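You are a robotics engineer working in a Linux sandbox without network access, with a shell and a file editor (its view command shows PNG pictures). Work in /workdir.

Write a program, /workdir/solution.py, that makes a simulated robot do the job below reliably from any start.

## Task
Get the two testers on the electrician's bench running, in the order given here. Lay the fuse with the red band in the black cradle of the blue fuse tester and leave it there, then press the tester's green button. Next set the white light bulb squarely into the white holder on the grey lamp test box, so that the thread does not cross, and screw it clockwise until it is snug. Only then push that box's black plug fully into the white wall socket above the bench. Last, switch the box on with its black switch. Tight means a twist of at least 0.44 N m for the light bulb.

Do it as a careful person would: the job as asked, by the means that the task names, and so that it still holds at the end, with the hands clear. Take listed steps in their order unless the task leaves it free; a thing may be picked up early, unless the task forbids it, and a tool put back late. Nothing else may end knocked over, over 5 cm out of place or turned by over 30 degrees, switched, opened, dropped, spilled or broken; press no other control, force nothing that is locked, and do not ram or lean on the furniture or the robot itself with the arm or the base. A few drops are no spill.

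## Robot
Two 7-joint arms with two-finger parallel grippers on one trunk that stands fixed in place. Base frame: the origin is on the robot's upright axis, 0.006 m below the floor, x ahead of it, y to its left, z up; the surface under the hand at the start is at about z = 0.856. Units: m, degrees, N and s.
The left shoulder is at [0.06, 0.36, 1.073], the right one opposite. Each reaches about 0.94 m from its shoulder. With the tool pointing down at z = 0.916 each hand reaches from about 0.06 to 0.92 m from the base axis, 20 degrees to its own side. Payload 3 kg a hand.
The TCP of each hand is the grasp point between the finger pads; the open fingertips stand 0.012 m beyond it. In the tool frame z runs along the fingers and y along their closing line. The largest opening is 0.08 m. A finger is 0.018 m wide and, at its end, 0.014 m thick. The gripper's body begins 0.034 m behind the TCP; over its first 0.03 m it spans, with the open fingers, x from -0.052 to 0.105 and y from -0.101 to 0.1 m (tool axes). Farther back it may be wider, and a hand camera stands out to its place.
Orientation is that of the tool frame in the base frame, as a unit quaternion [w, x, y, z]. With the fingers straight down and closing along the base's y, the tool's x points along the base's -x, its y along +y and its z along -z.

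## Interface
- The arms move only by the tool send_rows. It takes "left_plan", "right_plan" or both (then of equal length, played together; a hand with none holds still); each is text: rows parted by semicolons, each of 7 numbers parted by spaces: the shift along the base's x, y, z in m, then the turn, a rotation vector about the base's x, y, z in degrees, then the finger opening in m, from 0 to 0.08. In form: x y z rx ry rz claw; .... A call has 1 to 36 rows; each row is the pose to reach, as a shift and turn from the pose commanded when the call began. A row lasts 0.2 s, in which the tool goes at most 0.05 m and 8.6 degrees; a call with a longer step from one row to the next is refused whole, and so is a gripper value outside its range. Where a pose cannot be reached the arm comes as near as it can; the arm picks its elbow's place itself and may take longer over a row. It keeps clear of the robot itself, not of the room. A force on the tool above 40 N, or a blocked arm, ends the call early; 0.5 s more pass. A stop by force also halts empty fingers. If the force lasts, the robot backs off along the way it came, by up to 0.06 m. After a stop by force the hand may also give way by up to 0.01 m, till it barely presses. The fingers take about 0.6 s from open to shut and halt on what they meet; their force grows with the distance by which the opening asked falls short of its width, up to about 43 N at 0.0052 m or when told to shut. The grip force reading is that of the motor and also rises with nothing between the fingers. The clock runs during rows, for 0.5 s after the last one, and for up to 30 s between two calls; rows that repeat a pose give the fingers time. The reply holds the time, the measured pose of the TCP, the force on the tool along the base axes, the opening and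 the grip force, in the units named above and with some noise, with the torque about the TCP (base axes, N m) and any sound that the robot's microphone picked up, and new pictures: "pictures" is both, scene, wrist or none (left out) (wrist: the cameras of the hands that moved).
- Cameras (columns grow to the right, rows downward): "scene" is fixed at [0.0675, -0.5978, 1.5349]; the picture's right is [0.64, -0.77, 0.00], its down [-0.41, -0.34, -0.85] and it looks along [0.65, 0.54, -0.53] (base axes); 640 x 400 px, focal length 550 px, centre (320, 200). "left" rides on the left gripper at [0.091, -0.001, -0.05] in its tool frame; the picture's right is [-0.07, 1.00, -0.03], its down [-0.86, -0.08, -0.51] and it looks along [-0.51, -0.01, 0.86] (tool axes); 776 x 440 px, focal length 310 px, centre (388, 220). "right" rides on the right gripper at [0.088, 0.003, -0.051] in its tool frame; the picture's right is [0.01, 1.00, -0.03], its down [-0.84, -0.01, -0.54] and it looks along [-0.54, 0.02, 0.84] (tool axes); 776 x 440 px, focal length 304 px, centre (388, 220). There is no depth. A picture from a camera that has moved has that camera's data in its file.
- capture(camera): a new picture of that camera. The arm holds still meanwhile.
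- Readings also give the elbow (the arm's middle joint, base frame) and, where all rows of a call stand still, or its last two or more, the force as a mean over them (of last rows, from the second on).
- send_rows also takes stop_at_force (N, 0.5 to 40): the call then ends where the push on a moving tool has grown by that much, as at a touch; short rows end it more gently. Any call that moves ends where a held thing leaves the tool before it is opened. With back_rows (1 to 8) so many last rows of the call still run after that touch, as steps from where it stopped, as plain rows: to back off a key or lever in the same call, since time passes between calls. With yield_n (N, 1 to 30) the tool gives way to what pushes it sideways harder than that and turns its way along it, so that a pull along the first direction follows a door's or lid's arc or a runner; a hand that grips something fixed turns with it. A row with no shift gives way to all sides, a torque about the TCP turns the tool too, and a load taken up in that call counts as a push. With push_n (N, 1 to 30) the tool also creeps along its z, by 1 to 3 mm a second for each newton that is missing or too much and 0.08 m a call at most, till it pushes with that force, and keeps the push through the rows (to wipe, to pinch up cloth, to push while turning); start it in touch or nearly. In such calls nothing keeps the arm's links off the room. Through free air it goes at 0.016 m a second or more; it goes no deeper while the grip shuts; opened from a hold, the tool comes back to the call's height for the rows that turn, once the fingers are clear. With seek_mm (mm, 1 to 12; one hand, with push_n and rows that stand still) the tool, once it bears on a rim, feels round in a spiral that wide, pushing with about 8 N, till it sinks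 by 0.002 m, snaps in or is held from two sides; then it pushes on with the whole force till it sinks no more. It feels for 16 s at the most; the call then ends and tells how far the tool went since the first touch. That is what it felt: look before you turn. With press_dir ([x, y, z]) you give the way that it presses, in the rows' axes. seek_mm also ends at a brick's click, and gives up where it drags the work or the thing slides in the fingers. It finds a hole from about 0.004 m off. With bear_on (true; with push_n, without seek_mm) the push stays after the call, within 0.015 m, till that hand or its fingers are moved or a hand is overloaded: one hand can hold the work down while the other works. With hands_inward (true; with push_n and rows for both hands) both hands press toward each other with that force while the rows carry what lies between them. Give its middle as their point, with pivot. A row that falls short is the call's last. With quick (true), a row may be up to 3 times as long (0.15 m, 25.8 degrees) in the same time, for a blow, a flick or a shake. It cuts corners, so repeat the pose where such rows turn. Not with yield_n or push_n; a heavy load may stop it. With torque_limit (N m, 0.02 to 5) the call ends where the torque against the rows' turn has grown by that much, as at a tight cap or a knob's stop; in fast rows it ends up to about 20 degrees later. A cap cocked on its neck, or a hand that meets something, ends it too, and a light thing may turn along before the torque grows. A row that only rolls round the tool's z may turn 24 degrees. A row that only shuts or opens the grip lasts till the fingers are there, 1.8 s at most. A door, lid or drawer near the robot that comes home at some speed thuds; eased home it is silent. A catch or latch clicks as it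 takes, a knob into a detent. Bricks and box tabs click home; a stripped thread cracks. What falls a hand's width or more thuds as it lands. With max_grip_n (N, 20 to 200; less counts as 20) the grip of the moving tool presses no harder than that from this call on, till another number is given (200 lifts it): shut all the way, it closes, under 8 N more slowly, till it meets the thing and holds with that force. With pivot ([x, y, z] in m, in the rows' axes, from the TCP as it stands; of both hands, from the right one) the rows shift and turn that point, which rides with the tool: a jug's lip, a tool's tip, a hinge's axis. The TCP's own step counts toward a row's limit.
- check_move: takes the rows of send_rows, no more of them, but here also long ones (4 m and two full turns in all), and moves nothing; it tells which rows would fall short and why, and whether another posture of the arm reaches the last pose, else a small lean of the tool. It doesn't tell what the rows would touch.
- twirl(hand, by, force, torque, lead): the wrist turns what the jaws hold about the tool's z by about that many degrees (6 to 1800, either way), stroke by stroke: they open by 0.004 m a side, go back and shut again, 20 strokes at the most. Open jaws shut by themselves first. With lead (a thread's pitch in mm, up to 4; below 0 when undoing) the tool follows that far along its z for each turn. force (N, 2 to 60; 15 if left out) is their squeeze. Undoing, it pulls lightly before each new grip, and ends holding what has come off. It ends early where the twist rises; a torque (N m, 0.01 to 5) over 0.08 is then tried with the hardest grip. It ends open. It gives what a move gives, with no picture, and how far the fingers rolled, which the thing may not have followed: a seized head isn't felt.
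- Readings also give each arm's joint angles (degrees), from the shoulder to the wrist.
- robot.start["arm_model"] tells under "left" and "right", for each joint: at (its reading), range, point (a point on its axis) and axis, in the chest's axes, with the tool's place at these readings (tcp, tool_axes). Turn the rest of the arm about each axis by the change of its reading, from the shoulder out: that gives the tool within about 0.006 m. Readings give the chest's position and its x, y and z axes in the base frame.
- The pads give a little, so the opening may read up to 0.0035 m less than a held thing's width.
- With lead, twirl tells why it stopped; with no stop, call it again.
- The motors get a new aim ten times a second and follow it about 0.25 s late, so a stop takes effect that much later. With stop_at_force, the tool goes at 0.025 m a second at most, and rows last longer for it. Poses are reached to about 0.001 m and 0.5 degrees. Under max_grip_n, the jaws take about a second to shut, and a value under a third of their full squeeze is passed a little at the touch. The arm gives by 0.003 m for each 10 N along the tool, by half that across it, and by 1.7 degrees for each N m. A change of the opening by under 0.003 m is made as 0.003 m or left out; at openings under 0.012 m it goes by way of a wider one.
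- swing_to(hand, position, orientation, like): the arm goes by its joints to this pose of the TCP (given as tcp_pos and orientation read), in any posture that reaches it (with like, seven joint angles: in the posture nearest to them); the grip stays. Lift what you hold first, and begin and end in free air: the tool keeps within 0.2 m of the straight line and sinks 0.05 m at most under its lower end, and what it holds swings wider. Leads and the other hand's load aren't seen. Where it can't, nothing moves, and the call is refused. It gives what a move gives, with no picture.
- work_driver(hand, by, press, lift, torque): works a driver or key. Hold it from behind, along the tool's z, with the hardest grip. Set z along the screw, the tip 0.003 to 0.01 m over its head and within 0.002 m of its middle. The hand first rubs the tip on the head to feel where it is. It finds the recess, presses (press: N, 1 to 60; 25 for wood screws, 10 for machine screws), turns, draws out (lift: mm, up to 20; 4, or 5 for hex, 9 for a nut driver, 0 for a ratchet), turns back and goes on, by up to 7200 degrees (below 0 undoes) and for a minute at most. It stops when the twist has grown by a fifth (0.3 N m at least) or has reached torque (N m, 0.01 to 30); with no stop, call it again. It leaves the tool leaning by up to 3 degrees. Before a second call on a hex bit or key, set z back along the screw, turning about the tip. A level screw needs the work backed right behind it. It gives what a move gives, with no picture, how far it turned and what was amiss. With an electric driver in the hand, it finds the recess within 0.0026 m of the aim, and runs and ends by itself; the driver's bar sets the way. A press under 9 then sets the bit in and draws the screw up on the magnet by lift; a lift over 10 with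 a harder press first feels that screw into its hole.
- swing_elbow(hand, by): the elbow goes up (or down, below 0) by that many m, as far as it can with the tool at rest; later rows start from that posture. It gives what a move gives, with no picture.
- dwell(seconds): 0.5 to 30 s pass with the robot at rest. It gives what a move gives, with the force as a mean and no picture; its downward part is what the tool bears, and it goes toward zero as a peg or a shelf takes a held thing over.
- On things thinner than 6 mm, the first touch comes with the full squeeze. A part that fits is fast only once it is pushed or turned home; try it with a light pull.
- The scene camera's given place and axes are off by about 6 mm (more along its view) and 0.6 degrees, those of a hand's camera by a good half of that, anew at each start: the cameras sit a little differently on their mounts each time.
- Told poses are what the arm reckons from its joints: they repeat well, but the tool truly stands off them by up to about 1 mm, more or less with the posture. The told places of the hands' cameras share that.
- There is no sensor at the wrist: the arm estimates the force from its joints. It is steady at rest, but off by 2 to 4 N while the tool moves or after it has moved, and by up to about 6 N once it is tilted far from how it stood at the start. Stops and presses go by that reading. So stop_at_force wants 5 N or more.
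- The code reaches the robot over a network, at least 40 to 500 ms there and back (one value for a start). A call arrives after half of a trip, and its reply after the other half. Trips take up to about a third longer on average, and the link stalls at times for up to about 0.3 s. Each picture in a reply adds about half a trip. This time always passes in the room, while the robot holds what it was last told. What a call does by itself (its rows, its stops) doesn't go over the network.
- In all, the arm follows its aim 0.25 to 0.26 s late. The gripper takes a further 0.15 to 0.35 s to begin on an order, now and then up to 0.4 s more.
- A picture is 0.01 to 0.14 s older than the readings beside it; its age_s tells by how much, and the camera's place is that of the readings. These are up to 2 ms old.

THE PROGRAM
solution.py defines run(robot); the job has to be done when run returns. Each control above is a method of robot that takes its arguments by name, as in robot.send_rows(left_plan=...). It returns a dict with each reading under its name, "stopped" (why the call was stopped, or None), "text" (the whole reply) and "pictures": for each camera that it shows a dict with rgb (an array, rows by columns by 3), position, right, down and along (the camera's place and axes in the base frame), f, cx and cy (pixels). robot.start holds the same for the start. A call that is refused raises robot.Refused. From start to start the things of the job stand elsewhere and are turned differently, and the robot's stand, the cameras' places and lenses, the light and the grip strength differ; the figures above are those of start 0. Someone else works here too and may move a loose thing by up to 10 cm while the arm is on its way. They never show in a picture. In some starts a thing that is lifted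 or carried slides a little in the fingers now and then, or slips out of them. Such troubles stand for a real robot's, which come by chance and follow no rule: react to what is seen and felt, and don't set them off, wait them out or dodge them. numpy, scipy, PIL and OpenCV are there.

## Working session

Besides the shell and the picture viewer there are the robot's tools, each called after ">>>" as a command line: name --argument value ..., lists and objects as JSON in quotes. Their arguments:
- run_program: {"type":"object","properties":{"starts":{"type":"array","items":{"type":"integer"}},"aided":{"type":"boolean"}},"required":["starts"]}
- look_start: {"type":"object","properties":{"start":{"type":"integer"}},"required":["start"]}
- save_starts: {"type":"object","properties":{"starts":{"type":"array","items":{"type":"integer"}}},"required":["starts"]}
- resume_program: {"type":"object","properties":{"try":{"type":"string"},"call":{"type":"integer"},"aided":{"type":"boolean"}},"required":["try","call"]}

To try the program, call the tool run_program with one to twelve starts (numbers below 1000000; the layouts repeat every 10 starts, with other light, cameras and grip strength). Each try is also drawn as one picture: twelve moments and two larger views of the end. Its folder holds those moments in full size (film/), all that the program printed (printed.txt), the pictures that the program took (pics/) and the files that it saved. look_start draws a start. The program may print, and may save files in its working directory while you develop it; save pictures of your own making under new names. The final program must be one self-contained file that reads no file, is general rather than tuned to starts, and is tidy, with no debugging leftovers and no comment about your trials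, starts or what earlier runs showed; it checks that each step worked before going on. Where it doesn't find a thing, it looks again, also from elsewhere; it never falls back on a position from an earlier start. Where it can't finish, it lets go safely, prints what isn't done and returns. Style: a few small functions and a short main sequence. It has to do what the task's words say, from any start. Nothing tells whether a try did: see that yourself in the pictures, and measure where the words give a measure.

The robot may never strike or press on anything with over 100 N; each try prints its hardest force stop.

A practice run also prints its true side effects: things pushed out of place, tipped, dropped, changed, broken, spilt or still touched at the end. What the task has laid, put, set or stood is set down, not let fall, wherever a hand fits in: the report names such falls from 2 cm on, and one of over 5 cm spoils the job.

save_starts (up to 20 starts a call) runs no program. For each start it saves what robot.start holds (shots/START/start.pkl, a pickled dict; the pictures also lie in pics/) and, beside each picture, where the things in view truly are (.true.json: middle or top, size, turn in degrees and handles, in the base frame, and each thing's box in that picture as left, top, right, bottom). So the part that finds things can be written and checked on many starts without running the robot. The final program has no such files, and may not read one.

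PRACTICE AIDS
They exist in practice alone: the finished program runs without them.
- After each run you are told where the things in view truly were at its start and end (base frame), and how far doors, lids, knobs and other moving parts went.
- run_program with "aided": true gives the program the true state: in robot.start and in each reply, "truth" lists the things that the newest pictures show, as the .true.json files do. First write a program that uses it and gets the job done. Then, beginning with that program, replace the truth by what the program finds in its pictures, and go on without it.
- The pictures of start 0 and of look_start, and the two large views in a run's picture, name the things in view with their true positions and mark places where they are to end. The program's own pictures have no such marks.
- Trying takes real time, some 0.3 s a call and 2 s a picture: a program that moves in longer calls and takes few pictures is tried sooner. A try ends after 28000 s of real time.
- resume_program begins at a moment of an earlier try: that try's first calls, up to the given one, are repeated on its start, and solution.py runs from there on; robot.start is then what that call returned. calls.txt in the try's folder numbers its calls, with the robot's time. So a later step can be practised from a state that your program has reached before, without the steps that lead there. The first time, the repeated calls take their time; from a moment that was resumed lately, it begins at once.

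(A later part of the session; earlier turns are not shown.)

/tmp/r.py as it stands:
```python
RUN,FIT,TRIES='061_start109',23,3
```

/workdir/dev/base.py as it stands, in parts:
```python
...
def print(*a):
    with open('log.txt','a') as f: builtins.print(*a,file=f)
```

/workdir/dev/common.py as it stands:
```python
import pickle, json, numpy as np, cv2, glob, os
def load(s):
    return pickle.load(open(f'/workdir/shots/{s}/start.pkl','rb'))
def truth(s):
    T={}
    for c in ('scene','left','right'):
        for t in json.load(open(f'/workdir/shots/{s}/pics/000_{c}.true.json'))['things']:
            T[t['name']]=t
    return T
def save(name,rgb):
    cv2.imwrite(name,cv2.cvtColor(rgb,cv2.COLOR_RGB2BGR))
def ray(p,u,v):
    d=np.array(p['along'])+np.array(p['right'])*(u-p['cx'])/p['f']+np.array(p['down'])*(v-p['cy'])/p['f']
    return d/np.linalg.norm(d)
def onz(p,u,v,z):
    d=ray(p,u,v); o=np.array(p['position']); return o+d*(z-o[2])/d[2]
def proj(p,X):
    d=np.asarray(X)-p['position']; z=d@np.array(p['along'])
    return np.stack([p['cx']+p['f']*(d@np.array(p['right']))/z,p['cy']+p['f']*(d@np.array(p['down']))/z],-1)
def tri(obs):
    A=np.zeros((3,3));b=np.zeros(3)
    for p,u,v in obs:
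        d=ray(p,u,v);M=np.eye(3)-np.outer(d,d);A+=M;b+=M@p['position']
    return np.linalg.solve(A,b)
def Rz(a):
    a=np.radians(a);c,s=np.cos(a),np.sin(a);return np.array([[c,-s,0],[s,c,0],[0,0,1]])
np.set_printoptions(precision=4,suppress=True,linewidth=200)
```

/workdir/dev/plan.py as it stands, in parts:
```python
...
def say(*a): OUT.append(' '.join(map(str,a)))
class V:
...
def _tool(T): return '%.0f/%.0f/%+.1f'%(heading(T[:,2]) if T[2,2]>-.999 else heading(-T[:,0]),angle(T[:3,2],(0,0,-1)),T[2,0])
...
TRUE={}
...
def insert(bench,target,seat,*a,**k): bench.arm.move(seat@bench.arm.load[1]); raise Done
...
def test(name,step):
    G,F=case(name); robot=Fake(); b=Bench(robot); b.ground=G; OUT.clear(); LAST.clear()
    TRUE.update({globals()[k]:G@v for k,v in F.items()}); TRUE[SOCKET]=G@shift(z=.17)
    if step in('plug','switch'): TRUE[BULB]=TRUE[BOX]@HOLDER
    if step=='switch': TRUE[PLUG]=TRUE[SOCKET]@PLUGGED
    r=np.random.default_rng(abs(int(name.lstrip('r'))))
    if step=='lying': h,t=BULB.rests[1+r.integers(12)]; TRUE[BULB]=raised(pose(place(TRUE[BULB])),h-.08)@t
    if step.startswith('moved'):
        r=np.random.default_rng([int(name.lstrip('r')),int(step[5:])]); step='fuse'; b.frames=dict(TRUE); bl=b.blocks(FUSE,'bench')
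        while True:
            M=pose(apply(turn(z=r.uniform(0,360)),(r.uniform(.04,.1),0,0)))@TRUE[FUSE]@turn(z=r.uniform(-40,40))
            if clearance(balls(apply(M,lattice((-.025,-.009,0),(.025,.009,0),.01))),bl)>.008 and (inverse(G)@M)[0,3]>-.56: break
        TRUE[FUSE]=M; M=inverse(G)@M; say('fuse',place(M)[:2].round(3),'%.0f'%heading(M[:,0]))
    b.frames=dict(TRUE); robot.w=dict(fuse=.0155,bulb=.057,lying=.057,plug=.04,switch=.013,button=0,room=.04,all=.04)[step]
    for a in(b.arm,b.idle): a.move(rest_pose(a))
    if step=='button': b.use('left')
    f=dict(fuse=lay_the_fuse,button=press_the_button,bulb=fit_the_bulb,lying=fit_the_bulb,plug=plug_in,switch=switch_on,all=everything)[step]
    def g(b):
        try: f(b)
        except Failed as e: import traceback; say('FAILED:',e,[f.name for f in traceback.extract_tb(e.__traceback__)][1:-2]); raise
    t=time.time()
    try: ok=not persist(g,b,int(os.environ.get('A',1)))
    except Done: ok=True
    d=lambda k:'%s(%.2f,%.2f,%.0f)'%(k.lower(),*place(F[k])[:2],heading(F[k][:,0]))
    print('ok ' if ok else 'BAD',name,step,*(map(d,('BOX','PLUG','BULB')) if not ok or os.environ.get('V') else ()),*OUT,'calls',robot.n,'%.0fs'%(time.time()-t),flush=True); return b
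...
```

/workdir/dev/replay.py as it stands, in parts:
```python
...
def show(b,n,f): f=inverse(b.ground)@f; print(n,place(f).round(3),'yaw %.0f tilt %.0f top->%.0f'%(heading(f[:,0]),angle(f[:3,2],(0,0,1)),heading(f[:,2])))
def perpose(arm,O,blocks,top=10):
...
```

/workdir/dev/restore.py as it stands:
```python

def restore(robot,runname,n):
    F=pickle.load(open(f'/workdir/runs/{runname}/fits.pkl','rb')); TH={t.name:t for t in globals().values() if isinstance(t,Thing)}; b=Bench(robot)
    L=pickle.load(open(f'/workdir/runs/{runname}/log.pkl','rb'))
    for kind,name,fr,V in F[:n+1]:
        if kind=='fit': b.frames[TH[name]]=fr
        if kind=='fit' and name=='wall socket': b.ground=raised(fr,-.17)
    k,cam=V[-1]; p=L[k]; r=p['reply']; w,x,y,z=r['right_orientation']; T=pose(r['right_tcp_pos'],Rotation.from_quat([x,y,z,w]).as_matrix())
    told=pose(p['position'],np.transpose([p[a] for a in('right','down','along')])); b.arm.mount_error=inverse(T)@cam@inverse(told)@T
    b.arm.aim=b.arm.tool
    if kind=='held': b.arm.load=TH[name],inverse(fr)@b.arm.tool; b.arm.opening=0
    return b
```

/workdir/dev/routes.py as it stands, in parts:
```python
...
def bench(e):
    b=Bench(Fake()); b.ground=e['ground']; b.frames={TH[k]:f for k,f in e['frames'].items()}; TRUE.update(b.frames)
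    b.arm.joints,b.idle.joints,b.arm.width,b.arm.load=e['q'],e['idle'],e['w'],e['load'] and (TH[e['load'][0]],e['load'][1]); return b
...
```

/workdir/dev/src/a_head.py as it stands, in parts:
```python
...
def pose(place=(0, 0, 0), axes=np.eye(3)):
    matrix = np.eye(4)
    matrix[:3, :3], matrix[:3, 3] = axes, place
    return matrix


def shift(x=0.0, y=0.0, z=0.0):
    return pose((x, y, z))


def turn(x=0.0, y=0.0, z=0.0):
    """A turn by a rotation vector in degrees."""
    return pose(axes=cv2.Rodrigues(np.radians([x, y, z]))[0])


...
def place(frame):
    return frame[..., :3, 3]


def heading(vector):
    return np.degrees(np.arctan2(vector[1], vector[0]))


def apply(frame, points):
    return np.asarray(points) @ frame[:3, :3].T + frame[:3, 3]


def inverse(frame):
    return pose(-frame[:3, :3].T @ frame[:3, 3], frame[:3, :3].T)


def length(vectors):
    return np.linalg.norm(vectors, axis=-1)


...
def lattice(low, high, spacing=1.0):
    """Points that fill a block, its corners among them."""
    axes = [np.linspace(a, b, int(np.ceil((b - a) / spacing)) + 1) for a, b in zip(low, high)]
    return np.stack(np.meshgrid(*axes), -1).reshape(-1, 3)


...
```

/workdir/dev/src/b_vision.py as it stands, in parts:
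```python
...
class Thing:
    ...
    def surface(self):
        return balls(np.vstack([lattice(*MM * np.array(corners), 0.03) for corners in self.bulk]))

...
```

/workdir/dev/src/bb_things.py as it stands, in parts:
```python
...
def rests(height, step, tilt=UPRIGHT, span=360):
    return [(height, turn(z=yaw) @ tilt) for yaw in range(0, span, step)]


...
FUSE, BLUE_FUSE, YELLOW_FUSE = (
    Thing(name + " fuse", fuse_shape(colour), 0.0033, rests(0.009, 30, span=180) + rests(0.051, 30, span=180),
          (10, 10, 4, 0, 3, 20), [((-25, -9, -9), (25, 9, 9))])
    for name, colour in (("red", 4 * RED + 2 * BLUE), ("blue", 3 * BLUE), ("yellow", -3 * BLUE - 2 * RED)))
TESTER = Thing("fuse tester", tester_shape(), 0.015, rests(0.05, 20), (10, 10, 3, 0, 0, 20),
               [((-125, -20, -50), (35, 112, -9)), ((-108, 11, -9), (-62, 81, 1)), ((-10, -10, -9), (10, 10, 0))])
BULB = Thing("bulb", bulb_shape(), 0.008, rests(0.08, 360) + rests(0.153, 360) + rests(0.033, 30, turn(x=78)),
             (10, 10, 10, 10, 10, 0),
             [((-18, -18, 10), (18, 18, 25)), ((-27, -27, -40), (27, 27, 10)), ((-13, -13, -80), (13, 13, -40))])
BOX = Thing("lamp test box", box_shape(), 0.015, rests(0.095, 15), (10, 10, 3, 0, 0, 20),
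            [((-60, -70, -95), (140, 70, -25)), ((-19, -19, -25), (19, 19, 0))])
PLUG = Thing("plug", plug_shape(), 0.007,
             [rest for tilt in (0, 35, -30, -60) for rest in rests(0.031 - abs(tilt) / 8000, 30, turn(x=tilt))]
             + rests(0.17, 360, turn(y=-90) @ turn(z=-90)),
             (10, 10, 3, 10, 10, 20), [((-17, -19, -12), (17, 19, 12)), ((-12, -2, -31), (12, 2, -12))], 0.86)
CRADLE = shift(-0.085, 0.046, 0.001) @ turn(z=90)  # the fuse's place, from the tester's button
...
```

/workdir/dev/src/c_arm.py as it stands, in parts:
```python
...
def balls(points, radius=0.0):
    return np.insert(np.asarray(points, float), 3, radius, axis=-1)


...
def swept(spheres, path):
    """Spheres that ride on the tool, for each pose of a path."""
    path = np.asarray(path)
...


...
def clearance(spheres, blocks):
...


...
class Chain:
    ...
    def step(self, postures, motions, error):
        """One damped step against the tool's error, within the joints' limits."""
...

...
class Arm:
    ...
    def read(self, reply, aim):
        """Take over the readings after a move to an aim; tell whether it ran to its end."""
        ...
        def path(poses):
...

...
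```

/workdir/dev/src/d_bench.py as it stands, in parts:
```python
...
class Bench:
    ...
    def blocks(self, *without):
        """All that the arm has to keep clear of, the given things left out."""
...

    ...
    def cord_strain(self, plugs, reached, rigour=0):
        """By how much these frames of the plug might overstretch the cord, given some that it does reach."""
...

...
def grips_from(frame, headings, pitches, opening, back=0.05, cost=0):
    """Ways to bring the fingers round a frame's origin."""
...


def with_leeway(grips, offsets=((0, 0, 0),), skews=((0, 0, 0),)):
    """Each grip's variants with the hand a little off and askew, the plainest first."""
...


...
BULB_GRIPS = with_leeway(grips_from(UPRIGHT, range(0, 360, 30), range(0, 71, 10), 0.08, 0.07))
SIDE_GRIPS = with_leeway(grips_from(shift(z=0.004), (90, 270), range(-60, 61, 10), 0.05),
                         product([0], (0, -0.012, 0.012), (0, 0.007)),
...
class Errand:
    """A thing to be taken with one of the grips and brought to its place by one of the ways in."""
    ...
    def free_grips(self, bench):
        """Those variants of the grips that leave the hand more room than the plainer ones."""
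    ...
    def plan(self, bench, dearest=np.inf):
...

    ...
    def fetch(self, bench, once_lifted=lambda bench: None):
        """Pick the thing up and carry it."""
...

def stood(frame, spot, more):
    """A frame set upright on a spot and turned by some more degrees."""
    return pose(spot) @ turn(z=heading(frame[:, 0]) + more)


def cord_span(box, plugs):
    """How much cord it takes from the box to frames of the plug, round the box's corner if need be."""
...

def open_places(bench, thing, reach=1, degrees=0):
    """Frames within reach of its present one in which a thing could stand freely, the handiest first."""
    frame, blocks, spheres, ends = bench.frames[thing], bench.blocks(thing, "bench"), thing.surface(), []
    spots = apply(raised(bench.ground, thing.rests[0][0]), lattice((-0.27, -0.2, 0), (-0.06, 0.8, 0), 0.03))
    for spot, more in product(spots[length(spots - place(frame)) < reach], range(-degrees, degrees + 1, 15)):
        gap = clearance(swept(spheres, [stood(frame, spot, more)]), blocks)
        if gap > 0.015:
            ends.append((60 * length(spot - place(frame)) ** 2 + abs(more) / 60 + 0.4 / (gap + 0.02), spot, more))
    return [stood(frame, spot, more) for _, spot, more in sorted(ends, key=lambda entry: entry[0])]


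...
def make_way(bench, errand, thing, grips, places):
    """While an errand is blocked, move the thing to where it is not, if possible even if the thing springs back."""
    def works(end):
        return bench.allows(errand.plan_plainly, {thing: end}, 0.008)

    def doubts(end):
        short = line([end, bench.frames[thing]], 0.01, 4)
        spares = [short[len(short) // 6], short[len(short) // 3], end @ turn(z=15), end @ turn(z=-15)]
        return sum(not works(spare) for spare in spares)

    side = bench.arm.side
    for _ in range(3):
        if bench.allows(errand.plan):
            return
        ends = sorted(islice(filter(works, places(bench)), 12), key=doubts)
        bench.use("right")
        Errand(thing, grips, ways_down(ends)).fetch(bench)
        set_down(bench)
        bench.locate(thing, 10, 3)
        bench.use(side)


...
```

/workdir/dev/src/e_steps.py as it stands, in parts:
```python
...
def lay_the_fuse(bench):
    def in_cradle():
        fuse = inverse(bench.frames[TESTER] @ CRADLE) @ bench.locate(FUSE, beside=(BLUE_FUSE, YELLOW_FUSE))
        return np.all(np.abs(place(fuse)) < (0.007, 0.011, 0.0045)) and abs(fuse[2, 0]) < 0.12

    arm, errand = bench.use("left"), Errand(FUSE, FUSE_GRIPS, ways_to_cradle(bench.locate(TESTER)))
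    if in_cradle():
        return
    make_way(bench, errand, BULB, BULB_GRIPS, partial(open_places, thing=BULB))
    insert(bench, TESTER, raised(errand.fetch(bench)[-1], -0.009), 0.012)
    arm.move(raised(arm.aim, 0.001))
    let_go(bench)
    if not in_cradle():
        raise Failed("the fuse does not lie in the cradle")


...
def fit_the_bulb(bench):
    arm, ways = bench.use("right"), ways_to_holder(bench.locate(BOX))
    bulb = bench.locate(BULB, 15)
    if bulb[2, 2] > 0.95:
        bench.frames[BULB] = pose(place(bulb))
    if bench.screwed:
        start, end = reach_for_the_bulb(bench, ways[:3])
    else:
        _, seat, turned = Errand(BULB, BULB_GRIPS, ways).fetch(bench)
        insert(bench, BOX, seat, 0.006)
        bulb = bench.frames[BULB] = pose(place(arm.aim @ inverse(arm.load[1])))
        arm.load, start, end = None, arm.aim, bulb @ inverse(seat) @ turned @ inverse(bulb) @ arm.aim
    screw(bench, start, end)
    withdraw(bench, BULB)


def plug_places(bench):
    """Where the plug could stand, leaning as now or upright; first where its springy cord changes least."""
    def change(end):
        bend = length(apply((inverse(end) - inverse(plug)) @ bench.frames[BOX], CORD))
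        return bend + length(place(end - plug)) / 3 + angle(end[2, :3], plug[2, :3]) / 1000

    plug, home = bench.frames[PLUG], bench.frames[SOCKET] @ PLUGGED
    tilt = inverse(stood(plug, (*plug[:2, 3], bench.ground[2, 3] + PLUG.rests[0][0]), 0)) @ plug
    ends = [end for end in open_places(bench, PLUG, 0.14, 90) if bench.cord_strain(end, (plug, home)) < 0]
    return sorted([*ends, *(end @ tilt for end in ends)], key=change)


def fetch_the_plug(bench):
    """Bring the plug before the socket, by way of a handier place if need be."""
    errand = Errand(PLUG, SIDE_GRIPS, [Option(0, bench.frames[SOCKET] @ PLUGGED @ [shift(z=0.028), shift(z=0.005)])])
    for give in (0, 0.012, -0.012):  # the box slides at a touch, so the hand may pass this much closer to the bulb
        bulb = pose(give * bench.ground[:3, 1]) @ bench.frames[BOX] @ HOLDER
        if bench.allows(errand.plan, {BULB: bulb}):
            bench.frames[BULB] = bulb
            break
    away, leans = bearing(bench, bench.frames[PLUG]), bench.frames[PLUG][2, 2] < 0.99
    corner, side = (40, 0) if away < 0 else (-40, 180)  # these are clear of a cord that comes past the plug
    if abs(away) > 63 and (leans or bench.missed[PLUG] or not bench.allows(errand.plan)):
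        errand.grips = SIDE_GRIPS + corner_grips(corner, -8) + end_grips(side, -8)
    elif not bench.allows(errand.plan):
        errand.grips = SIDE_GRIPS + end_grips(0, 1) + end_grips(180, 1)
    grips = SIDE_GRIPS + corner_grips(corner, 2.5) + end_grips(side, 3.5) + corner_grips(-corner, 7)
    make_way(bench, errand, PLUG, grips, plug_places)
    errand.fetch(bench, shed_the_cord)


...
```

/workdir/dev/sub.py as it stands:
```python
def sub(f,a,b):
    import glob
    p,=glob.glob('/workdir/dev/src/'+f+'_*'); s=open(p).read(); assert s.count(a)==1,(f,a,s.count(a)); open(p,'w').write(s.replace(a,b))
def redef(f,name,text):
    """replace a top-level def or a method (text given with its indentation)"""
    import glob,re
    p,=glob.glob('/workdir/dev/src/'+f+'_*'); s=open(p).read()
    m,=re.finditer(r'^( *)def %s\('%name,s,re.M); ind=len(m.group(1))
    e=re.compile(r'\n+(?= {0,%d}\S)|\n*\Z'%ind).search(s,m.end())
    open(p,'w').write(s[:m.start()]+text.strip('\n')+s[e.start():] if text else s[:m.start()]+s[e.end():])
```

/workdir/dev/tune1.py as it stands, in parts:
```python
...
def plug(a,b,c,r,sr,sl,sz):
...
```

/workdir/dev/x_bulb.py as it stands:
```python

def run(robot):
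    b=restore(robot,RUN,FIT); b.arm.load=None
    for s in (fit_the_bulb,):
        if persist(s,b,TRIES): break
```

```bash
cd /workdir && sed -n 1,111p dev/plan.py
```

```text
"""offline planner test: python3 dev/plan.py STEP[,STEP] START|rN ...   (kinematic fake robot, true frames)"""
import sys,time; sys.path.insert(0,'/workdir/dev')
import os; os.environ['OMP_NUM_THREADS']=os.environ['OPENBLAS_NUM_THREADS']='1'
from common import *
for _f in ('a','b','bb','c','d','e'): exec(open(glob.glob('/workdir/dev/src/%s_*'%_f)[0]).read())
def layouts():
    if os.path.exists('/workdir/dev/layouts.pkl'): return pickle.load(open('/workdir/dev/layouts.pkl','rb'))
    out={}
    for d in glob.glob('/workdir/runs/015*'):
        T=pickle.load(open(d+'/log.pkl','rb'))[-1]['truth']; t=T['lamp test box socket']
        G=pose(t['centre'])@turn(z=t['yaw']+90)@shift(-.011,0,-.17); z=G[2,3]; F={}
        t=T['red fuse']; F['FUSE']=pose(t['centre'])@turn(z=t['yaw'])
        for c in('blue','yellow'): t=T[c+' fuse']; F[c.upper()+'_FUSE']=pose(t['centre'])@turn(z=t['yaw'])
        t=T['fuse cradle']; F['TESTER']=pose(t['top'])@turn(z=t['yaw']+90)@shift(.085,-.046,.008)
        t=T['light bulb']; F['BULB']=shift(*t['centre'][:2],z+.08)
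        t=T['lamp test box']; F['BOX']=pose(t['centre'])@turn(z=t['yaw'])@shift(-.04,0,.0475)
        t=T['lamp test box plug']; F['PLUG']=pose(t['centre'])@turn(z=t['yaw'])@shift(z=.0095)
        out[int(d.split('start')[1])%10]={k:inverse(G)@v for k,v in F.items()}
    pickle.dump(out,open('/workdir/dev/layouts.pkl','wb')); return out
LAY=layouts()
LAY[3]['PLUG']=shift(-.035,.063,.029)@turn(z=118)@turn(x=-12)@turn(y=-4); LAY[4]['PLUG']=LAY[4]['PLUG']@turn(x=21); LAY[7]['PLUG']=LAY[7]['PLUG']@turn(y=-10)
def case(name):
    if name[0]!='r':
        t=truth(name)['lamp test box socket']; F=dict(LAY[int(name)%10])
        return pose(t['centre'])@turn(z=t['yaw']+90)@shift(-.011,0,-.17),F
    r=np.random.default_rng(int(name[1:])); u=r.uniform; yaw=u(-7,7)
    G=shift(u(.79,.92)+yaw*.008,u(-.47,-.36)+yaw*.016,u(.84,.865))@turn(z=yaw); F=dict(LAY[r.integers(10)])
    while True:
        B=shift(u(-.21,-.07),u(.03,.33),.095)@turn(z=u(-180,180) if os.environ.get('ANY') else u(-185,15))@shift(-.04); c=apply(B,lattice((-.06,-.07,0),(.14,.07,0)))
        if c[:,0].max()>.035 or c[:,0].min()<-.315 or c[:,1].max()>.44: continue
        bl=[(B,*MM*np.array(BOX.bulk[0]))]; ex=apply(B,(.14,0,-.064))
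        P=shift(u(-.24,-.02) if u()<.5 else u(-.045,-.02),u(-.2,.3),.031)@turn(z=u(-180,180))@turn(x=r.choice([0,0,u(-20,20)]))
        if clearance(balls([place(P)]),bl)<.045 or not .08<length(place(P)-ex)<.32: continue
        U=shift(u(-.3,-.05),u(-.1,.45),.08)
        if clearance(balls([place(U)-(0,0,.03)]),bl)<.06 or length(place(U-P)[:2])<.09: continue
        F.update(BOX=B,PLUG=P,BULB=U); return G,F
class Fake:
    class Refused(Exception): pass
    def __init__(s):
        s.start=load(0); s.r={k:v for k,v in s.start.items() if k!='pictures'}; s.n=0
        s.ch={d:Chain(s.start['arm_model'][d],pose(s.start['chest position'])) for d in('left','right')}; s.cmd={d:s.ch[d].forward([np.radians(s.r[d+'_joint angles'])])[7,0] for d in s.ch}
        for d in s.ch: s.put(d,np.radians(s.r[d+'_joint angles']))
        s.start=dict(s.r)
    def put(s,d,q,stopped=None):
        T=s.ch[d].forward([q])[7,0]; x,y,z,w=Rotation.from_matrix(T[:3,:3]).as_quat(); s.n+=1
        s.r.update({d+'_joint angles':np.degrees(q),d+'_tcp_pos':place(T),d+'_orientation':[w,x,y,z],'stopped':stopped,'heard':'click snap'}); return s.r
    def swing_to(s,hand,position,orientation,like): s.cmd[hand]=s.ch[hand].forward([np.radians(like)])[7,0]; return s.put(hand,np.radians(like))
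    def send_rows(s,**k):
        d='left' if 'left_plan' in k else 'right'; q=np.radians(s.r[d+'_joint angles']); C=s.cmd[d]
        for row in k[d+'_plan'].split(';'):
            v=np.array(row.split(),float); s.cmd[d]=pose(place(C)+v[:3],(turn(*v[3:6])@C)[:3,:3]); (n,),ok=s.ch[d].solve(s.cmd[d],q[None])
            if not ok.all(): say('SHORT')
            else: q=n
        s.r[d+'_gripper_width']=v[6] or s.w
        return s.put(d,q)
class Done(Exception): pass
OUT=[]
def say(*a): OUT.append(' '.join(map(str,a)))
class V:
    def __init__(s,arm): s.camera=arm.tool@pose(CAMERA)
    def glows(s,m): return any("o30" in o for o in OUT)
Arm.look=lambda a:V(a)
def _tool(T): return '%.0f/%.0f/%+.1f'%(heading(T[:,2]) if T[2,2]>-.999 else heading(-T[:,0]),angle(T[:3,2],(0,0,-1)),T[2,0])
_choose=Arm.choose
def choose(arm,options,blocks,*a,**k):
    t=time.time(); options=list(options); o,q=_choose(arm,options,blocks,*a,**k)
    if len(o.poses)>1 and not k.get('from_here') and 'patience' not in k and not arm.load: say('[c%.1f %s>%s gap%s o%.0f %.0fs]'%(o.cost,_tool(o.poses[1]),_tool([*o.poses,*o.later][-1]),'/'.join('%.0f'%(1000*hand_clearance(line([P[0],*P]),o.opening,blocks)) for P in(o.poses,o.later) if len(P)),1000*o.opening,time.time()-t)); LAST.append((arm,o,q,blocks))
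    return o,q
Arm.choose=choose; LAST=[]
_route=Arm.route
def route(arm,goal,lack):
    n=[0,1]; t=time.time()
    def l(s,rigour): n[:]=n[0]+1,rigour; return lack(s,rigour)
    try: S=_route(arm,goal,l)
    except Blocked: say('NOROUTE',np.degrees([arm.joints,goal]).round().astype(int).tolist()); raise
    if n[1]<1 or arm.load: say('<%s%d r%.2f s%d d%.0f %.0fs>'%('L' if arm.load else '',*n,len(S),np.abs(goal-arm.joints).sum(),time.time()-t))
    return S
Arm.route=route
TRUE={}
def _fit(thing,views,guesses): return Match(100,.9,TRUE[thing])
Thing.fit=_fit; Thing.guesses=lambda t,*a:[TRUE[t]]
Bench.confirm=lambda b,t,v,*a:b.frames[t]
def check_load(arm): return Match(99,1,arm.tool@inverse(arm.load[1])),None
def insert(bench,target,seat,*a,**k): bench.arm.move(seat@bench.arm.load[1]); raise Done
_let=let_go
def let_go(bench):
    arm=bench.arm; t=arm.load[0]; F=arm.tool@inverse(arm.load[1]); F[2,3]=bench.ground[2,3]+t.rests[0][0]; arm.move(F@arm.load[1])
    if t is BOX and length(place(F-TRUE[t]))>.06: R=inverse(TRUE[t])@TRUE[PLUG]; R[0,3]+=.04; TRUE[PLUG]=F@R@shift(z=-.007)@turn(x=-45)
    TRUE[t]=F; F=inverse(bench.ground)@F; say('put',t.name,place(F)[:2].round(2),'%.0f'%heading(F[:,0])); _let(bench)
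_feel=Arm.feel
def feel(arm,goal,force,*a):
    if force==15:
        M=goal@inverse(arm.aim); c=TRUE[BOX]@shift(.04); say('slide %.0fdeg'%heading(M[:,0]),place(inverse(c)@M@c).round(3)[:2])
        for t in(BOX,BULB): TRUE[t]=M@TRUE[t]
    return _feel(arm,goal,force,*a)
Arm.feel=feel
_shed=shed_the_cord
def shed_the_cord(b):
    _shed(b); F=b.arm.tool@inverse(b.arm.load[1]); say('shed %.0f'%bearing(b,F),_tool(b.arm.tool))
def everything(b):
    r=b.arm.robot; b.locate(SOCKET,35,3); b.park(); say('first',r.n)
    for f,w,t,F in((fit_the_bulb,.057,BULB,TRUE[BOX]@HOLDER),(plug_in,.04,PLUG,TRUE[SOCKET]@PLUGGED)):
        r.w=w
        try: f(b)
        except Done: b.arm.load=None; withdraw(b,t); TRUE[t]=b.frames[t]=F
    r.w=.013; switch_on(b)
def test(name,step):
    G,F=case(name); robot=Fake(); b=Bench(robot); b.ground=G; OUT.clear(); LAST.clear()
    TRUE.update({globals()[k]:G@v for k,v in F.items()}); TRUE[SOCKET]=G@shift(z=.17)
    if step in('plug','switch'): TRUE[BULB]=TRUE[BOX]@HOLDER
    if step=='switch': TRUE[PLUG]=TRUE[SOCKET]@PLUGGED
```

```bash
cd /workdir && cp -r dev/src dev/src_062 && python3 - <<'E'
import sys,re; sys.path.insert(0,'dev')
s=open('dev/plan.py').read()
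s=s.replace("""    if step.startswith('moved'):""","""    if step.startswith('rolled'):
        r=np.random.default_rng([int(name.lstrip('r')),int(step[6:])]); step='lying'; b.frames=dict(TRUE); bl=b.blocks(BULB,'bench',FUSE); h,t=BULB.rests[2+r.integers(12)]
        free=lambda M:clearance(balls(apply(M,BULB.shape.samples[::7,:3])),bl)>0 and (inverse(G)@M)[0,3]>-.56 and (inverse(G)@M)[1,3]>-.33
        while True:
            f=r.uniform(); p=place(TRUE[BULB])*f+(1-f)*place(TRUE[BOX])+r.normal(0,.03,3); p[2]=G[2,3]+.031; M=pose(p)@turn(z=r.uniform(0,360))@turn(x=r.choice([78,87]))@turn(z=r.uniform(0,360))
            if free(M): break
        d=pose(apply(turn(z=r.uniform(0,360)),(.002,0,0)))
        for _ in range(r.integers(100)):
            if free(d@M): M=d@M
        TRUE[BULB]=M; TRUE[FUSE]=TRUE[TESTER]@CRADLE; M=inverse(G)@M; say('bulb',place(M)[:2].round(3),'%.0f'%heading(M[:,2]))
    if step.startswith('moved'):""")
s=s.replace("F[2,3]=bench.ground[2,3]+t.rests[0][0]; arm.move","F[2,3]+=bench.ground[2,3]-apply(F,t.shape.samples[:,:3])[:,2].min(); arm.move")
open('dev/plan.py','w').write(s)
E
time dev/pp rolled0,rolled1,rolled2,rolled3 0 1 2 3 4 5 6 7 8 9 | cut -c1-200 | sed 's/box(.*) bulb \[/ [/' > /tmp/roll0.txt; grep -c ^ok /tmp/roll0.txt; grep ^BAD /tmp/roll0.txt | cut -c1-130
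```

```text
21
BAD 0 lying  [-0.27   0.337] 11 FAILED: the right hand finds no clear way ['fit_the_bulb', 'fetch', 'begin'] calls 14 1s
BAD 1 lying  [-0.31  0.37] 64 FAILED: the right hand finds no clear way ['fit_the_bulb', 'fetch', 'begin'] calls 13 1s
BAD 0 lying  [-0.275  0.354] -9 FAILED: the right hand finds no clear way ['fit_the_bulb', 'fetch', 'begin'] calls 15 1s
BAD 1 lying  [-0.211  0.566] -92 FAILED: the right hand finds no clear way ['fit_the_bulb', 'fetch', 'begin'] calls 14 2s
BAD 2 lying  [-0.29   0.318] 57 FAILED: the right hand finds no clear way ['fit_the_bulb', 'fetch', 'begin'] calls 14 1s
BAD 2 lying  [-0.328  0.371] 126 FAILED: the right hand finds no clear way ['fit_the_bulb', 'fetch', 'begin'] calls 13 1s
BAD 3 lying  [-0.33   0.273] -121 FAILED: the right hand finds no clear way ['fit_the_bulb', 'fetch', 'begin'] calls 16 1s
BAD 4 lying  [-0.216  0.358] 84 FAILED: the right hand finds no clear way ['fit_the_bulb', 'fetch', 'begin'] calls 12 1s
BAD 4 lying  [-0.182  0.451] 26 FAILED: the right hand finds no clear way ['fit_the_bulb', 'fetch', 'begin'] calls 13 1s
BAD 4 lying  [-0.215  0.332] 41 FAILED: the right hand finds no clear way ['fit_the_bulb', 'fetch', 'begin'] calls 12 1s
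BAD 5 lying  [-0.326  0.306] -89 FAILED: the right hand finds no clear way ['fit_the_bulb', 'fetch', 'begin'] calls 15 1s
BAD 7 lying  [-0.237  0.309] -141 FAILED: the right hand finds no clear way ['fit_the_bulb', 'fetch', 'begin'] calls 12 1s
BAD 6 lying  [-0.157  0.218] -127 FAILED: the right hand finds no clear way ['fit_the_bulb', 'fetch', 'begin'] calls 14 1s
BAD 7 lying  [-0.142  0.354] -46 FAILED: the right hand finds no clear way ['fit_the_bulb', 'fetch', 'begin'] calls 11 1s
BAD 6 lying  [-0.226  0.303] 36 FAILED: the right hand finds no clear way ['fit_the_bulb', 'fetch', 'begin'] calls 17 1s
BAD 8 lying  [-0.162  0.184] 5 FAILED: the right hand finds no clear way ['fit_the_bulb', 'fetch', 'begin'] calls 14 1s
BAD 8 lying  [-0.256  0.205] 36 FAILED: the right hand finds no clear way ['fit_the_bulb', 'fetch', 'begin'] calls 15 1s
BAD 9 lying  [-0.231  0.282] 14 FAILED: the right hand finds no clear way ['fit_the_bulb', 'fetch', 'begin'] calls 15 1s
BAD 9 lying  [-0.228  0.29 ] 163 FAILED: the right hand finds no clear way ['fit_the_bulb', 'fetch', 'begin'] calls 15 1s
real	1m7.984s
user	1m37.169s
sys	0m24.402s
```

```bash
cd /workdir && python3 - <<'E'
import sys; sys.path.insert(0,'dev')
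from sub import *
sub('d','''def stood(frame, spot, more):
    """A frame set upright on a spot and turned by some more degrees."""
    return pose(spot) @ turn(z=heading(frame[:, 0]) + more)


''','')
redef('d','open_places','''def open_places(bench, thing, reach=1, degrees=0, upright=True):
    """Frames near its present one in which a thing could rest freely, upright or else as now; the handiest first."""
    frame, blocks, spheres, ends = bench.frames[thing], bench.blocks(thing, "bench"), thing.surface(), []
    rest = turn(z=heading(frame[:, 0])) if upright else pose(axes=frame[:3, :3])
    height = -apply(rest, thing.shape.samples[:, :3])[:, 2].min()
    spots = apply(bench.ground, lattice((-0.27, -0.2, height), (-0.06, 0.8, height), 0.03))
    for spot, more in product(spots[length(spots - place(frame)) < reach], range(-degrees, degrees + 1, 15)):
        end = pose(spot) @ turn(z=more) @ rest
        gap = clearance(swept(spheres, [end]), blocks)
        if gap > 0.015:
            ends.append((60 * length(spot - place(frame)) ** 2 + abs(more) / 60 + 0.4 / (gap + 0.02), end))
    return [end for _, end in sorted(ends, key=itemgetter(0))]
''')
sub('e','''    tilt = inverse(stood(plug, (*plug[:2, 3], bench.ground[2, 3] + PLUG.rests[0][0]), 0)) @ plug
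    ends = [end for end in open_places(bench, PLUG, 0.14, 90) if bench.cord_strain(end, (plug, home)) < 0]
    return sorted([*ends, *(end @ tilt for end in ends)], key=change)
''','''    ends = open_places(bench, PLUG, 0.14, 90) + open_places(bench, PLUG, 0.14, 90, upright=False)
    return sorted((end for end in ends if bench.cord_strain(end, (plug, home)) < 0), key=change)
''')
sub('d','''SIDE_GRIPS = with''','''CAP_GRIPS = with_leeway(grips_from(shift(z=-0.069), range(0, 360, 15), (-130, -110, -90, 90, 110, 130), 0.038))
SIDE_GRIPS = with''')
sub('e','''        _, seat, turned = Errand(BULB, BULB_GRIPS, ways).fetch(bench)
''','''        errand = Errand(BULB, BULB_GRIPS, ways)
        make_way(bench, errand, BULB, CAP_GRIPS, partial(open_places, thing=BULB, reach=0.3, degrees=180, upright=False))
        _, seat, turned = errand.fetch(bench)
''')
sub('bb','rests(0.08, 360) + rests(0.153, 360) + rests(0.033, 30, turn(x=78)),\n','\n             rests(0.08, 360) + rests(0.153, 360) + rests(0.033, 30, turn(x=80)) + rests(0.103, 30, turn(x=80)),\n')
E
grep -n -A3 '^BULB =' dev/src/bb_things.py
time dev/pp rolled0,rolled1,rolled2,rolled3 0 1 2 3 4 5 6 7 8 9 | sed 's/box(.*) bulb \[/ [/' > /tmp/roll1.txt; grep -c ^ok /tmp/roll1.txt; grep ^BAD /tmp/roll1.txt | cut -c1-190; grep put /tmp/roll1.txt | sed 's/<[^>]*>//g' | cut -c1-200
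```

```text
78:BULB = Thing("bulb", bulb_shape(), 0.008, 
79-             rests(0.08, 360) + rests(0.153, 360) + rests(0.033, 30, turn(x=80)) + rests(0.103, 30, turn(x=80)),
80-             (10, 10, 10, 10, 10, 0),
81-             [((-18, -18, 10), (18, 18, 25)), ((-27, -27, -40), (27, 27, 10)), ((-13, -13, -80), (13, 13, -40))])
32
BAD 1 lying  [-0.31  0.37] 64 FAILED: the right hand finds no clear way ['fit_the_bulb', 'make_way', 'fetch', 'begin'] calls 13 21s
BAD 2 lying  [-0.29   0.318] 57 FAILED: the right hand finds no clear way ['fit_the_bulb', 'make_way', 'fetch', 'begin'] calls 14 9s
BAD 1 lying  [-0.211  0.566] -92 FAILED: the right hand finds no clear way ['fit_the_bulb', 'make_way', 'fetch', 'begin'] calls 14 25s
BAD 4 lying  [-0.216  0.358] 84 FAILED: the right hand finds no clear way ['fit_the_bulb', 'make_way', 'fetch', 'begin'] calls 12 14s
BAD 5 lying  [-0.326  0.306] -89 FAILED: the right hand finds no clear way ['fit_the_bulb', 'make_way', 'fetch', 'begin'] calls 15 9s
BAD 7 lying  [-0.237  0.309] -141 [c2.5 -50/32/+0.1>-50/32/+0.1 gap7/11 o38 0s] FAILED: the right hand finds no clear way ['fit_the_bulb', 'make_way', 'fetch', 'carry', 'begin'] calls 19 11s
BAD 8 lying  [-0.162  0.184] 5 FAILED: the right hand finds no clear way ['fit_the_bulb', 'make_way', 'fetch', 'begin'] calls 14 9s
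BAD 9 lying  [-0.228  0.29 ] 163 FAILED: the right hand finds no clear way ['fit_the_bulb', 'make_way', 'fetch', 'begin'] calls 15 8s
ok  0 lying bulb [-0.27   0.337] 11 [c3.2 54/4/+0.1>-51/4/+0.1 gap13/43 o38 0s]  put bulb [-0.27  0.42] 174 [c2.5 90/37/+0.6>17/50/-0.8 gap12/15 o80 1s]  calls 56 11s
ok  0 lying bulb [-0.275  0.354] -9 [c2.5 58/6/+0.1>-32/6/+0.1 gap4/40 o38 0s]  put bulb [-0.27  0.42] -17 [c2.5 101/38/+0.6>17/50/-0.8 gap18/15 o80 1s]  calls 55 8s
ok  2 lying bulb [-0.328  0.371] 126 [c3.0 52/8/-0.1>52/8/-0.1 gap14/8 o38 0s]  put bulb [-0.24  0.36] 14 [c1.9 -67/47/+0.7>-8/40/-0.6 gap14/56 o80 1s]  calls 50 14s
ok  3 lying bulb [-0.33   0.273] -121 [c2.2 -132/12/+0.2>-102/12/+0.2 gap13/24 o38 0s]  put bulb [-0.24  0.36] 158 [c1.9 88/38/+0.6>-44/40/-0.6 gap14/9 o80 1s]  calls 52 12s
ok  4 lying bulb [-0.182  0.451] 26 [c2.8 -48/15/-0.1>27/15/-0.1 gap35/13 o38 1s]  put bulb [-0.24  0.45] 8 [c3.2 -48/30/+0.4>-21/60/-0.9 gap13/17 o80 0s]  calls 45 11s
ok  4 lying bulb [-0.215  0.332] 41 [c3.0 66/13/-0.2>141/13/-0.2 gap12/38 o38 0s]  put bulb [-0.22  0.12] 20 [c3.2 -71/18/+0.3>-21/60/-0.9 gap8/17 o80 0s]  calls 52 15s
ok  6 lying bulb [-0.157  0.218] -127 [c2.2 -45/26/+0.1>-30/26/+0.1 gap4/21 o38 1s]  put bulb [-0.22  0.3 ] 162 [c3.0 71/37/+0.6>25/50/-0.8 gap17/40 o80 1s]  calls 51 10s
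ok  7 lying bulb [-0.142  0.354] -46 [c2.2 -3/15/+0.2>-78/15/+0.2 gap7/17 o38 0s]  put bulb [-0.24  0.36] 141 [c2.4 80/19/+0.3>-7/60/-0.9 gap17/11 o80 1s]  calls 53 18s
ok  6 lying bulb [-0.226  0.303] 36 [c5.0 50/45/+0.7>110/45/+0.7 gap6/17 o38 1s]  put bulb [-0.24  0.39] -174  [c2.1 -85/37/+0.6>50/50/-0.8 gap21/33 o80 1s]  calls 60 26s
ok  8 lying bulb [-0.256  0.205] 36 [c3.5 74/30/-0.4>134/30/-0.4 gap10/19 o38 0s]  put bulb [-0.22  0.33] 6  [c1.9 -77/48/+0.7>28/40/-0.6 gap14/59 o80 1s]  calls 54 21s
ok  9 lying bulb [-0.231  0.282] 14 [c3.2 -65/29/+0.1>25/29/+0.1 gap9/12 o38 0s]  put bulb [-0.24  0.42] 122 [c2.4 -72/27/+0.5>60/60/-0.9 gap19/17 o80 1s]  calls 61 28s
real	3m27.266s
user	5m45.570s
sys	0m38.662s
```

```bash
cd /workdir && python3 - <<'E'
import sys; sys.path.insert(0,'dev')
from sub import *
sub('bb','0.008, \n','0.008,\n')
sub('d','''CAP_GRIPS = with_leeway(grips_from(shift(z=-0.069), range(0, 360, 15), (-130, -110, -90, 90, 110, 130), 0.038))
''','''LYING_BULB_GRIPS = [[grip] for (z, opening), spin in product([(-0.01, 0.07), (-0.069, 0.038)], range(0, 360, 15))
                    for grip in grips_from(shift(z=z) @ turn(z=spin) @ turn(y=90), (0, 180), range(-45, 46, 15), opening)]
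''')
sub('e','''        make_way(bench, errand, BULB, CAP_GRIPS, partial(open_places, thing=BULB, reach=0.3, degrees=180, upright=False))
''','''        make_way(bench, errand, BULB, LYING_BULB_GRIPS, lambda: open_places(bench, BULB, 0.3, 180, upright=False))
''')
sub('e','partial(open_places, thing=BULB)','lambda: open_places(bench, BULB)')
sub('e','grips, plug_places)','grips, lambda: plug_places(bench))')
sub('d','places(bench)), 12)','places()), 12)')
E
time dev/pp rolled0,rolled1,rolled2,rolled3 0 1 2 3 4 5 6 7 8 9 | sed 's/box(.*) bulb \[/ [/' > /tmp/roll1.txt; grep -c ^ok /tmp/roll1.txt; grep ^BAD /tmp/roll1.txt | cut -c1-190; grep put /tmp/roll1.txt | sed 's/<[^>]*>//g' | cut -c1-200
```

```text
37
BAD 1 lying  [-0.31  0.37] 64 FAILED: the right hand finds no clear way ['fit_the_bulb', 'make_way', 'fetch', 'begin'] calls 13 21s
BAD 5 lying  [-0.326  0.306] -89 FAILED: the right hand finds no clear way ['fit_the_bulb', 'make_way', 'fetch', 'begin'] calls 15 9s
BAD 9 lying  [-0.228  0.29 ] 163 FAILED: the right hand finds no clear way ['fit_the_bulb', 'make_way', 'fetch', 'begin'] calls 15 7s
ok  0 lying bulb [-0.27   0.337] 11 [c0.4 -172/12/+0.2>-52/12/+0.2 gap10/33 o38 1s]  put bulb [-0.27  0.45] 39 [c2.4 -46/27/+0.5>27/60/-0.9 gap25/20 o80 1s]  calls 54 12s
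ok  0 lying bulb [-0.275  0.354] -9 [c0.0 -75/10/-0.1>45/10/-0.1 gap11/18 o70 1s]  put bulb [-0.27  0.45] -167 [c1.9 -53/48/+0.7>-63/40/-0.6 gap12/34 o80 1s]  calls 52 9s
ok  2 lying bulb [-0.29   0.318] 57 [c0.4 66/28/+0.5>96/28/+0.5 gap15/17 o70 0s]  put bulb [-0.22  0.33] -156 [c2.4 -53/28/+0.3>22/60/-0.9 gap12/17 o80 1s]  calls 50 14s
ok  1 lying bulb [-0.211  0.566] -92 [c1.0 60/30/-0.4>60/30/-0.4 gap14/28 o70 0s]  put bulb [-0.24  0.48] 172 [c3.0 86/37/+0.6>-22/50/-0.8 gap9/14 o80 0s]  calls 46 26s
ok  2 lying bulb [-0.328  0.371] 126 [c0.4 -29/14/+0.2>-29/14/+0.2 gap12/21 o38 1s]  put bulb [-0.22  0.33] 14 [c1.9 -67/47/+0.7>-8/40/-0.6 gap14/56 o80 1s]  calls 46 15s
ok  3 lying bulb [-0.33   0.273] -121 [c0.0 -132/12/+0.2>-102/12/+0.2 gap13/24 o38 0s]  put bulb [-0.24  0.36] 158 [c1.9 88/38/+0.6>-44/40/-0.6 gap14/9 o80 1s]  calls 52 13s
ok  4 lying bulb [-0.216  0.358] 84 [c1.1 -72/35/+0.5>-42/35/+0.5 gap6/16 o70 0s]  put bulb [-0.24  0.45] 24 [c3.2 -61/18/+0.3>-21/60/-0.9 gap35/17 o80 0s]  calls 48 17s
ok  4 lying bulb [-0.182  0.451] 26 [c0.5 -48/15/-0.1>27/15/-0.1 gap35/13 o38 1s]  put bulb [-0.24  0.45] 8 [c3.2 -48/30/+0.4>-21/60/-0.9 gap13/17 o80 0s]  calls 43 10s
ok  4 lying bulb [-0.215  0.332] 41 [c0.8 66/13/-0.2>141/13/-0.2 gap12/38 o38 0s]  put bulb [-0.22  0.12] 20 [c3.2 -71/18/+0.3>-21/60/-0.9 gap8/17 o80 0s]  calls 52 14s
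ok  6 lying bulb [-0.157  0.218] -127 [c0.4 -13/29/+0.2>2/29/+0.2 gap15/19 o38 0s]  put bulb [-0.22  0.3 ] 162 [c3.0 71/37/+0.6>25/50/-0.8 gap17/40 o80 1s]  calls 58 9s
ok  7 lying bulb [-0.237  0.309] -141 [c0.0 -55/17/+0.1>-70/17/+0.1 gap22/25 o70 0s]  put bulb [-0.24  0.36] -65 [c2.4 26/27/+0.5>-37/60/-0.9 gap37/17 o80 0s]  calls 47 12s
ok  6 lying bulb [-0.226  0.303] 36 [c0.0 18/3/-0.1>93/3/-0.1 gap18/17 o70 0s]  put bulb [-0.24  0.36] -159 [c2.1 -70/37/+0.6>50/50/-0.8 gap18/33 o80 1s]  calls 55 16s
ok  7 lying bulb [-0.142  0.354] -46 [c0.4 -22/29/+0.5>-97/29/+0.5 gap32/24 o70 1s]  put bulb [-0.24  0.36] 141 SHORT SHORT SHORT SHORT SHORT SHORT SHORT SHORT SHORT [c2.4 80/19/+0.3>-7/60/-0.9 gap17/
ok  8 lying bulb [-0.162  0.184] 5 [c1.8 -58/23/-0.2>17/23/-0.2 gap13/31 o70 1s]  put bulb [-0.19  0.3 ] -161 [c2.1 -74/33/+0.4>-2/50/-0.8 gap16/40 o80 1s]  calls 51 14s
ok  8 lying bulb [-0.256  0.205] 36 [c0.0 -39/10/-0.1>21/10/-0.1 gap18/36 o70 0s]  put bulb [-0.22  0.3 ] 6 [c1.9 -77/48/+0.7>28/40/-0.6 gap14/59 o80 1s]  calls 53 17s
ok  9 lying bulb [-0.231  0.282] 14 [c1.0 -65/29/+0.1>25/29/+0.1 gap9/12 o38 0s]  put bulb [-0.24  0.42] 122 [c2.4 -72/27/+0.5>60/60/-0.9 gap19/17 o80 1s]  calls 61 25s
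real	3m20.685s
user	5m43.889s
sys	0m34.714s
```

```bash
cd /workdir && cat > /tmp/q.py <<'E'
import sys; sys.path.insert(0,'/workdir/dev')
from replay import *
import plan
f0=Errand.fetch
def f(e,b,*a):
    G=list(e.free_grips(b)); print(len(e.ways),'ways',len(G),'grips',[plan._tool(g.poses[1]) for g in G[:8]])
    show(b,'box',b.frames[BOX]); 
    if G and e.ways: perpose(b.arm,G,b.blocks(BULB),4)
    return f0(e,b,*a)
Errand.fetch=f
mw=plan.make_way
def m(b,e,*a):
    p=place(inverse(b.ground)@b.frames[BULB])[:2]
    if min(length(p-q) for q in np.array([(-.31,.37),(-.326,.306),(-.228,.29)]))>.002: raise Done
    mw(b,e,*a)
plan.make_way=m
for n in '159':
    for k in range(4): test(n,'rolled%d'%k)
E
python3 /tmp/q.py | grep -v ^ok | cut -c1-220
```

```text
12 ways 0 grips []
box [-0.094  0.334  0.095] yaw -105 tilt 0 top->0
BAD 1 lying box(-0.09,0.33,-105) plug(-0.03,0.07,-59) bulb(-0.28,0.38,2) bulb [-0.31  0.37] 64 FAILED: the right hand finds no clear way ['fit_the_bulb', 'm', 'make_way', 'f', 'fetch', 'begin'] calls 13 18s
12 ways 0 grips []
box [-0.215  0.178  0.096] yaw -44 tilt 0 top->0
BAD 5 lying box(-0.21,0.18,-44) plug(-0.22,-0.12,52) bulb(-0.29,0.38,4) bulb [-0.326  0.306] -89 FAILED: the right hand finds no clear way ['fit_the_bulb', 'm', 'make_way', 'f', 'fetch', 'begin'] calls 15 9s
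12 ways 0 grips []
box [-0.201  0.191  0.096] yaw -86 tilt 0 top->0
BAD 9 lying box(-0.20,0.19,-86) plug(-0.05,-0.12,155) bulb(-0.27,0.37,-6) bulb [-0.228  0.29 ] 163 FAILED: the right hand finds no clear way ['fit_the_bulb', 'm', 'make_way', 'f', 'fetch', 'begin'] calls 15 7s
```

```bash
cd /workdir && dev/mk dev/restore.py /tmp/r.py dev/x_bulb.py && echo built
```

```text
built
```

>>> resume_program --try "061_start109" --call 106 --aided true

```text
start 109: the program ran to its end; ended at 370 s after 92 calls; force stops 0; side effects: none; picture: runs/063_start109/film.png
truly, at the start (base frame, m): red fuse middle [0.633, 0.158, 0.864], turned -26.0 degrees; fuse cradle top [0.485, 0.341, 0.897], turned -83.0 degrees; fuse test button middle [0.575, 0.308, 0.901], slid to -0.0 (shut 0.0, open 0.004); lamp test box middle [0.767, -0.123, 0.903], turned -80.0 degrees; lamp test box plug middle [0.947, -0.377, 0.877], turned 161.0 degrees; lamp test box socket middle [0.99, -0.251, 1.026], turned -84.0 degrees; lamp test switch middle [0.694, -0.186, 0.885], turned to -0.0 degrees (shut 0.0, open 50.0); tails drawer middle [0.834, 0.335, 1.313], slid to 0.0254 (shut 0.0, open 0.128); buttons drawer middle [0.834, 0.335, 1.248], slid to 0.0253 (shut 0.0, open 0.128); buttons packet middle [0.837, 0.336, 1.246], turned -84.0 degrees; labels packet middle [0.806, 0.433, 1.246], turned -88.0 degrees; couplers drawer middle [0.87, 0.239, 1.248], slid to -0.0 (shut 0.0, open 0.128); labels drawer middle [0.823, 0.435, 1.248], slid to 0.0251 (shut 0.0, open 0.128); couplers packet middle [0.885, 0.228, 1.246], turned -85.0 degrees; bushes packet middle [0.867, 0.13, 1.246], turned -94.0 degrees; bushes drawer middle [0.881, 0.139, 1.248], slid to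 0.0 (shut 0.0, open 0.128)
truly, at the end (base frame, m): red fuse middle [0.485, 0.342, 0.906], turned -83.0 degrees; fuse cradle top [0.485, 0.341, 0.897], turned -83.0 degrees; fuse test button middle [0.575, 0.308, 0.901], slid to -0.0 (shut 0.0, open 0.004); lamp test box middle [0.767, -0.123, 0.903], turned -80.0 degrees; lamp test box plug middle [0.947, -0.377, 0.877], turned 161.0 degrees; lamp test box socket middle [0.99, -0.251, 1.026], turned -84.0 degrees; lamp test switch middle [0.694, -0.186, 0.885], turned to -0.0 degrees (shut 0.0, open 50.0); light bulb middle [0.76, -0.084, 0.981], turned 77.0 degrees; double socket plate middle [0.587, -0.195, 0.869], turned -82.0 degrees; single back box middle [0.55, -0.035, 0.873], turned -74.0 degrees; double socket plate middle [0.585, -0.193, 0.86], turned -85.0 degrees; markers drawer middle [0.904, -0.059, 1.248], slid to -0.0 (shut 0.0, open 0.128); single back box middle [0.535, 0.062, 0.873], turned -90.0 degrees; lock rings drawer middle [0.893, 0.04, 1.248], slid to 0.0 (shut 0.0, open 0.128); lamp test box cord middle [0.914, -0.236, 0.876]; saddles drawer middle [0.879, -0.062, 1.313], slid to 0.0251 (shut 0.0, open 0.128)
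truly, parts that move: fuse test button slides from 0 (shut) to 4 (open) mm: -0 at the start, -0 to -0 on the way, -0 at the end; lamp test switch turns from 0 (shut) to 50 (open) degrees: -0 at the start, -0 to -0 on the way, -0 at the end; tails drawer slides from 0 (shut) to 128 (open) mm: 25.4 at the start, 25.4 to 25.4 on the way, 25.4 at the end; buttons drawer slides from 0 (shut) to 128 (open) mm: 25.3 at the start, 25.3 to 25.3 on the way, 25.3 at the end; couplers drawer slides from 0 (shut) to 128 (open) mm: -0 at the start, -0 to -0 on the way, -0 at the end; labels drawer slides from 0 (shut) to 128 (open) mm: 25.1 at the start, 25.1 to 25.1 on the way, 25.1 at the end; bushes drawer slides from 0 (shut) to 128 (open) mm: 0 at the start, 0 to 0 on the way, 0 at the end; markers drawer slides from 0 (shut) to 128 (open) mm: -0 at the start, -0 to -0 on the way, -0 at the end
```

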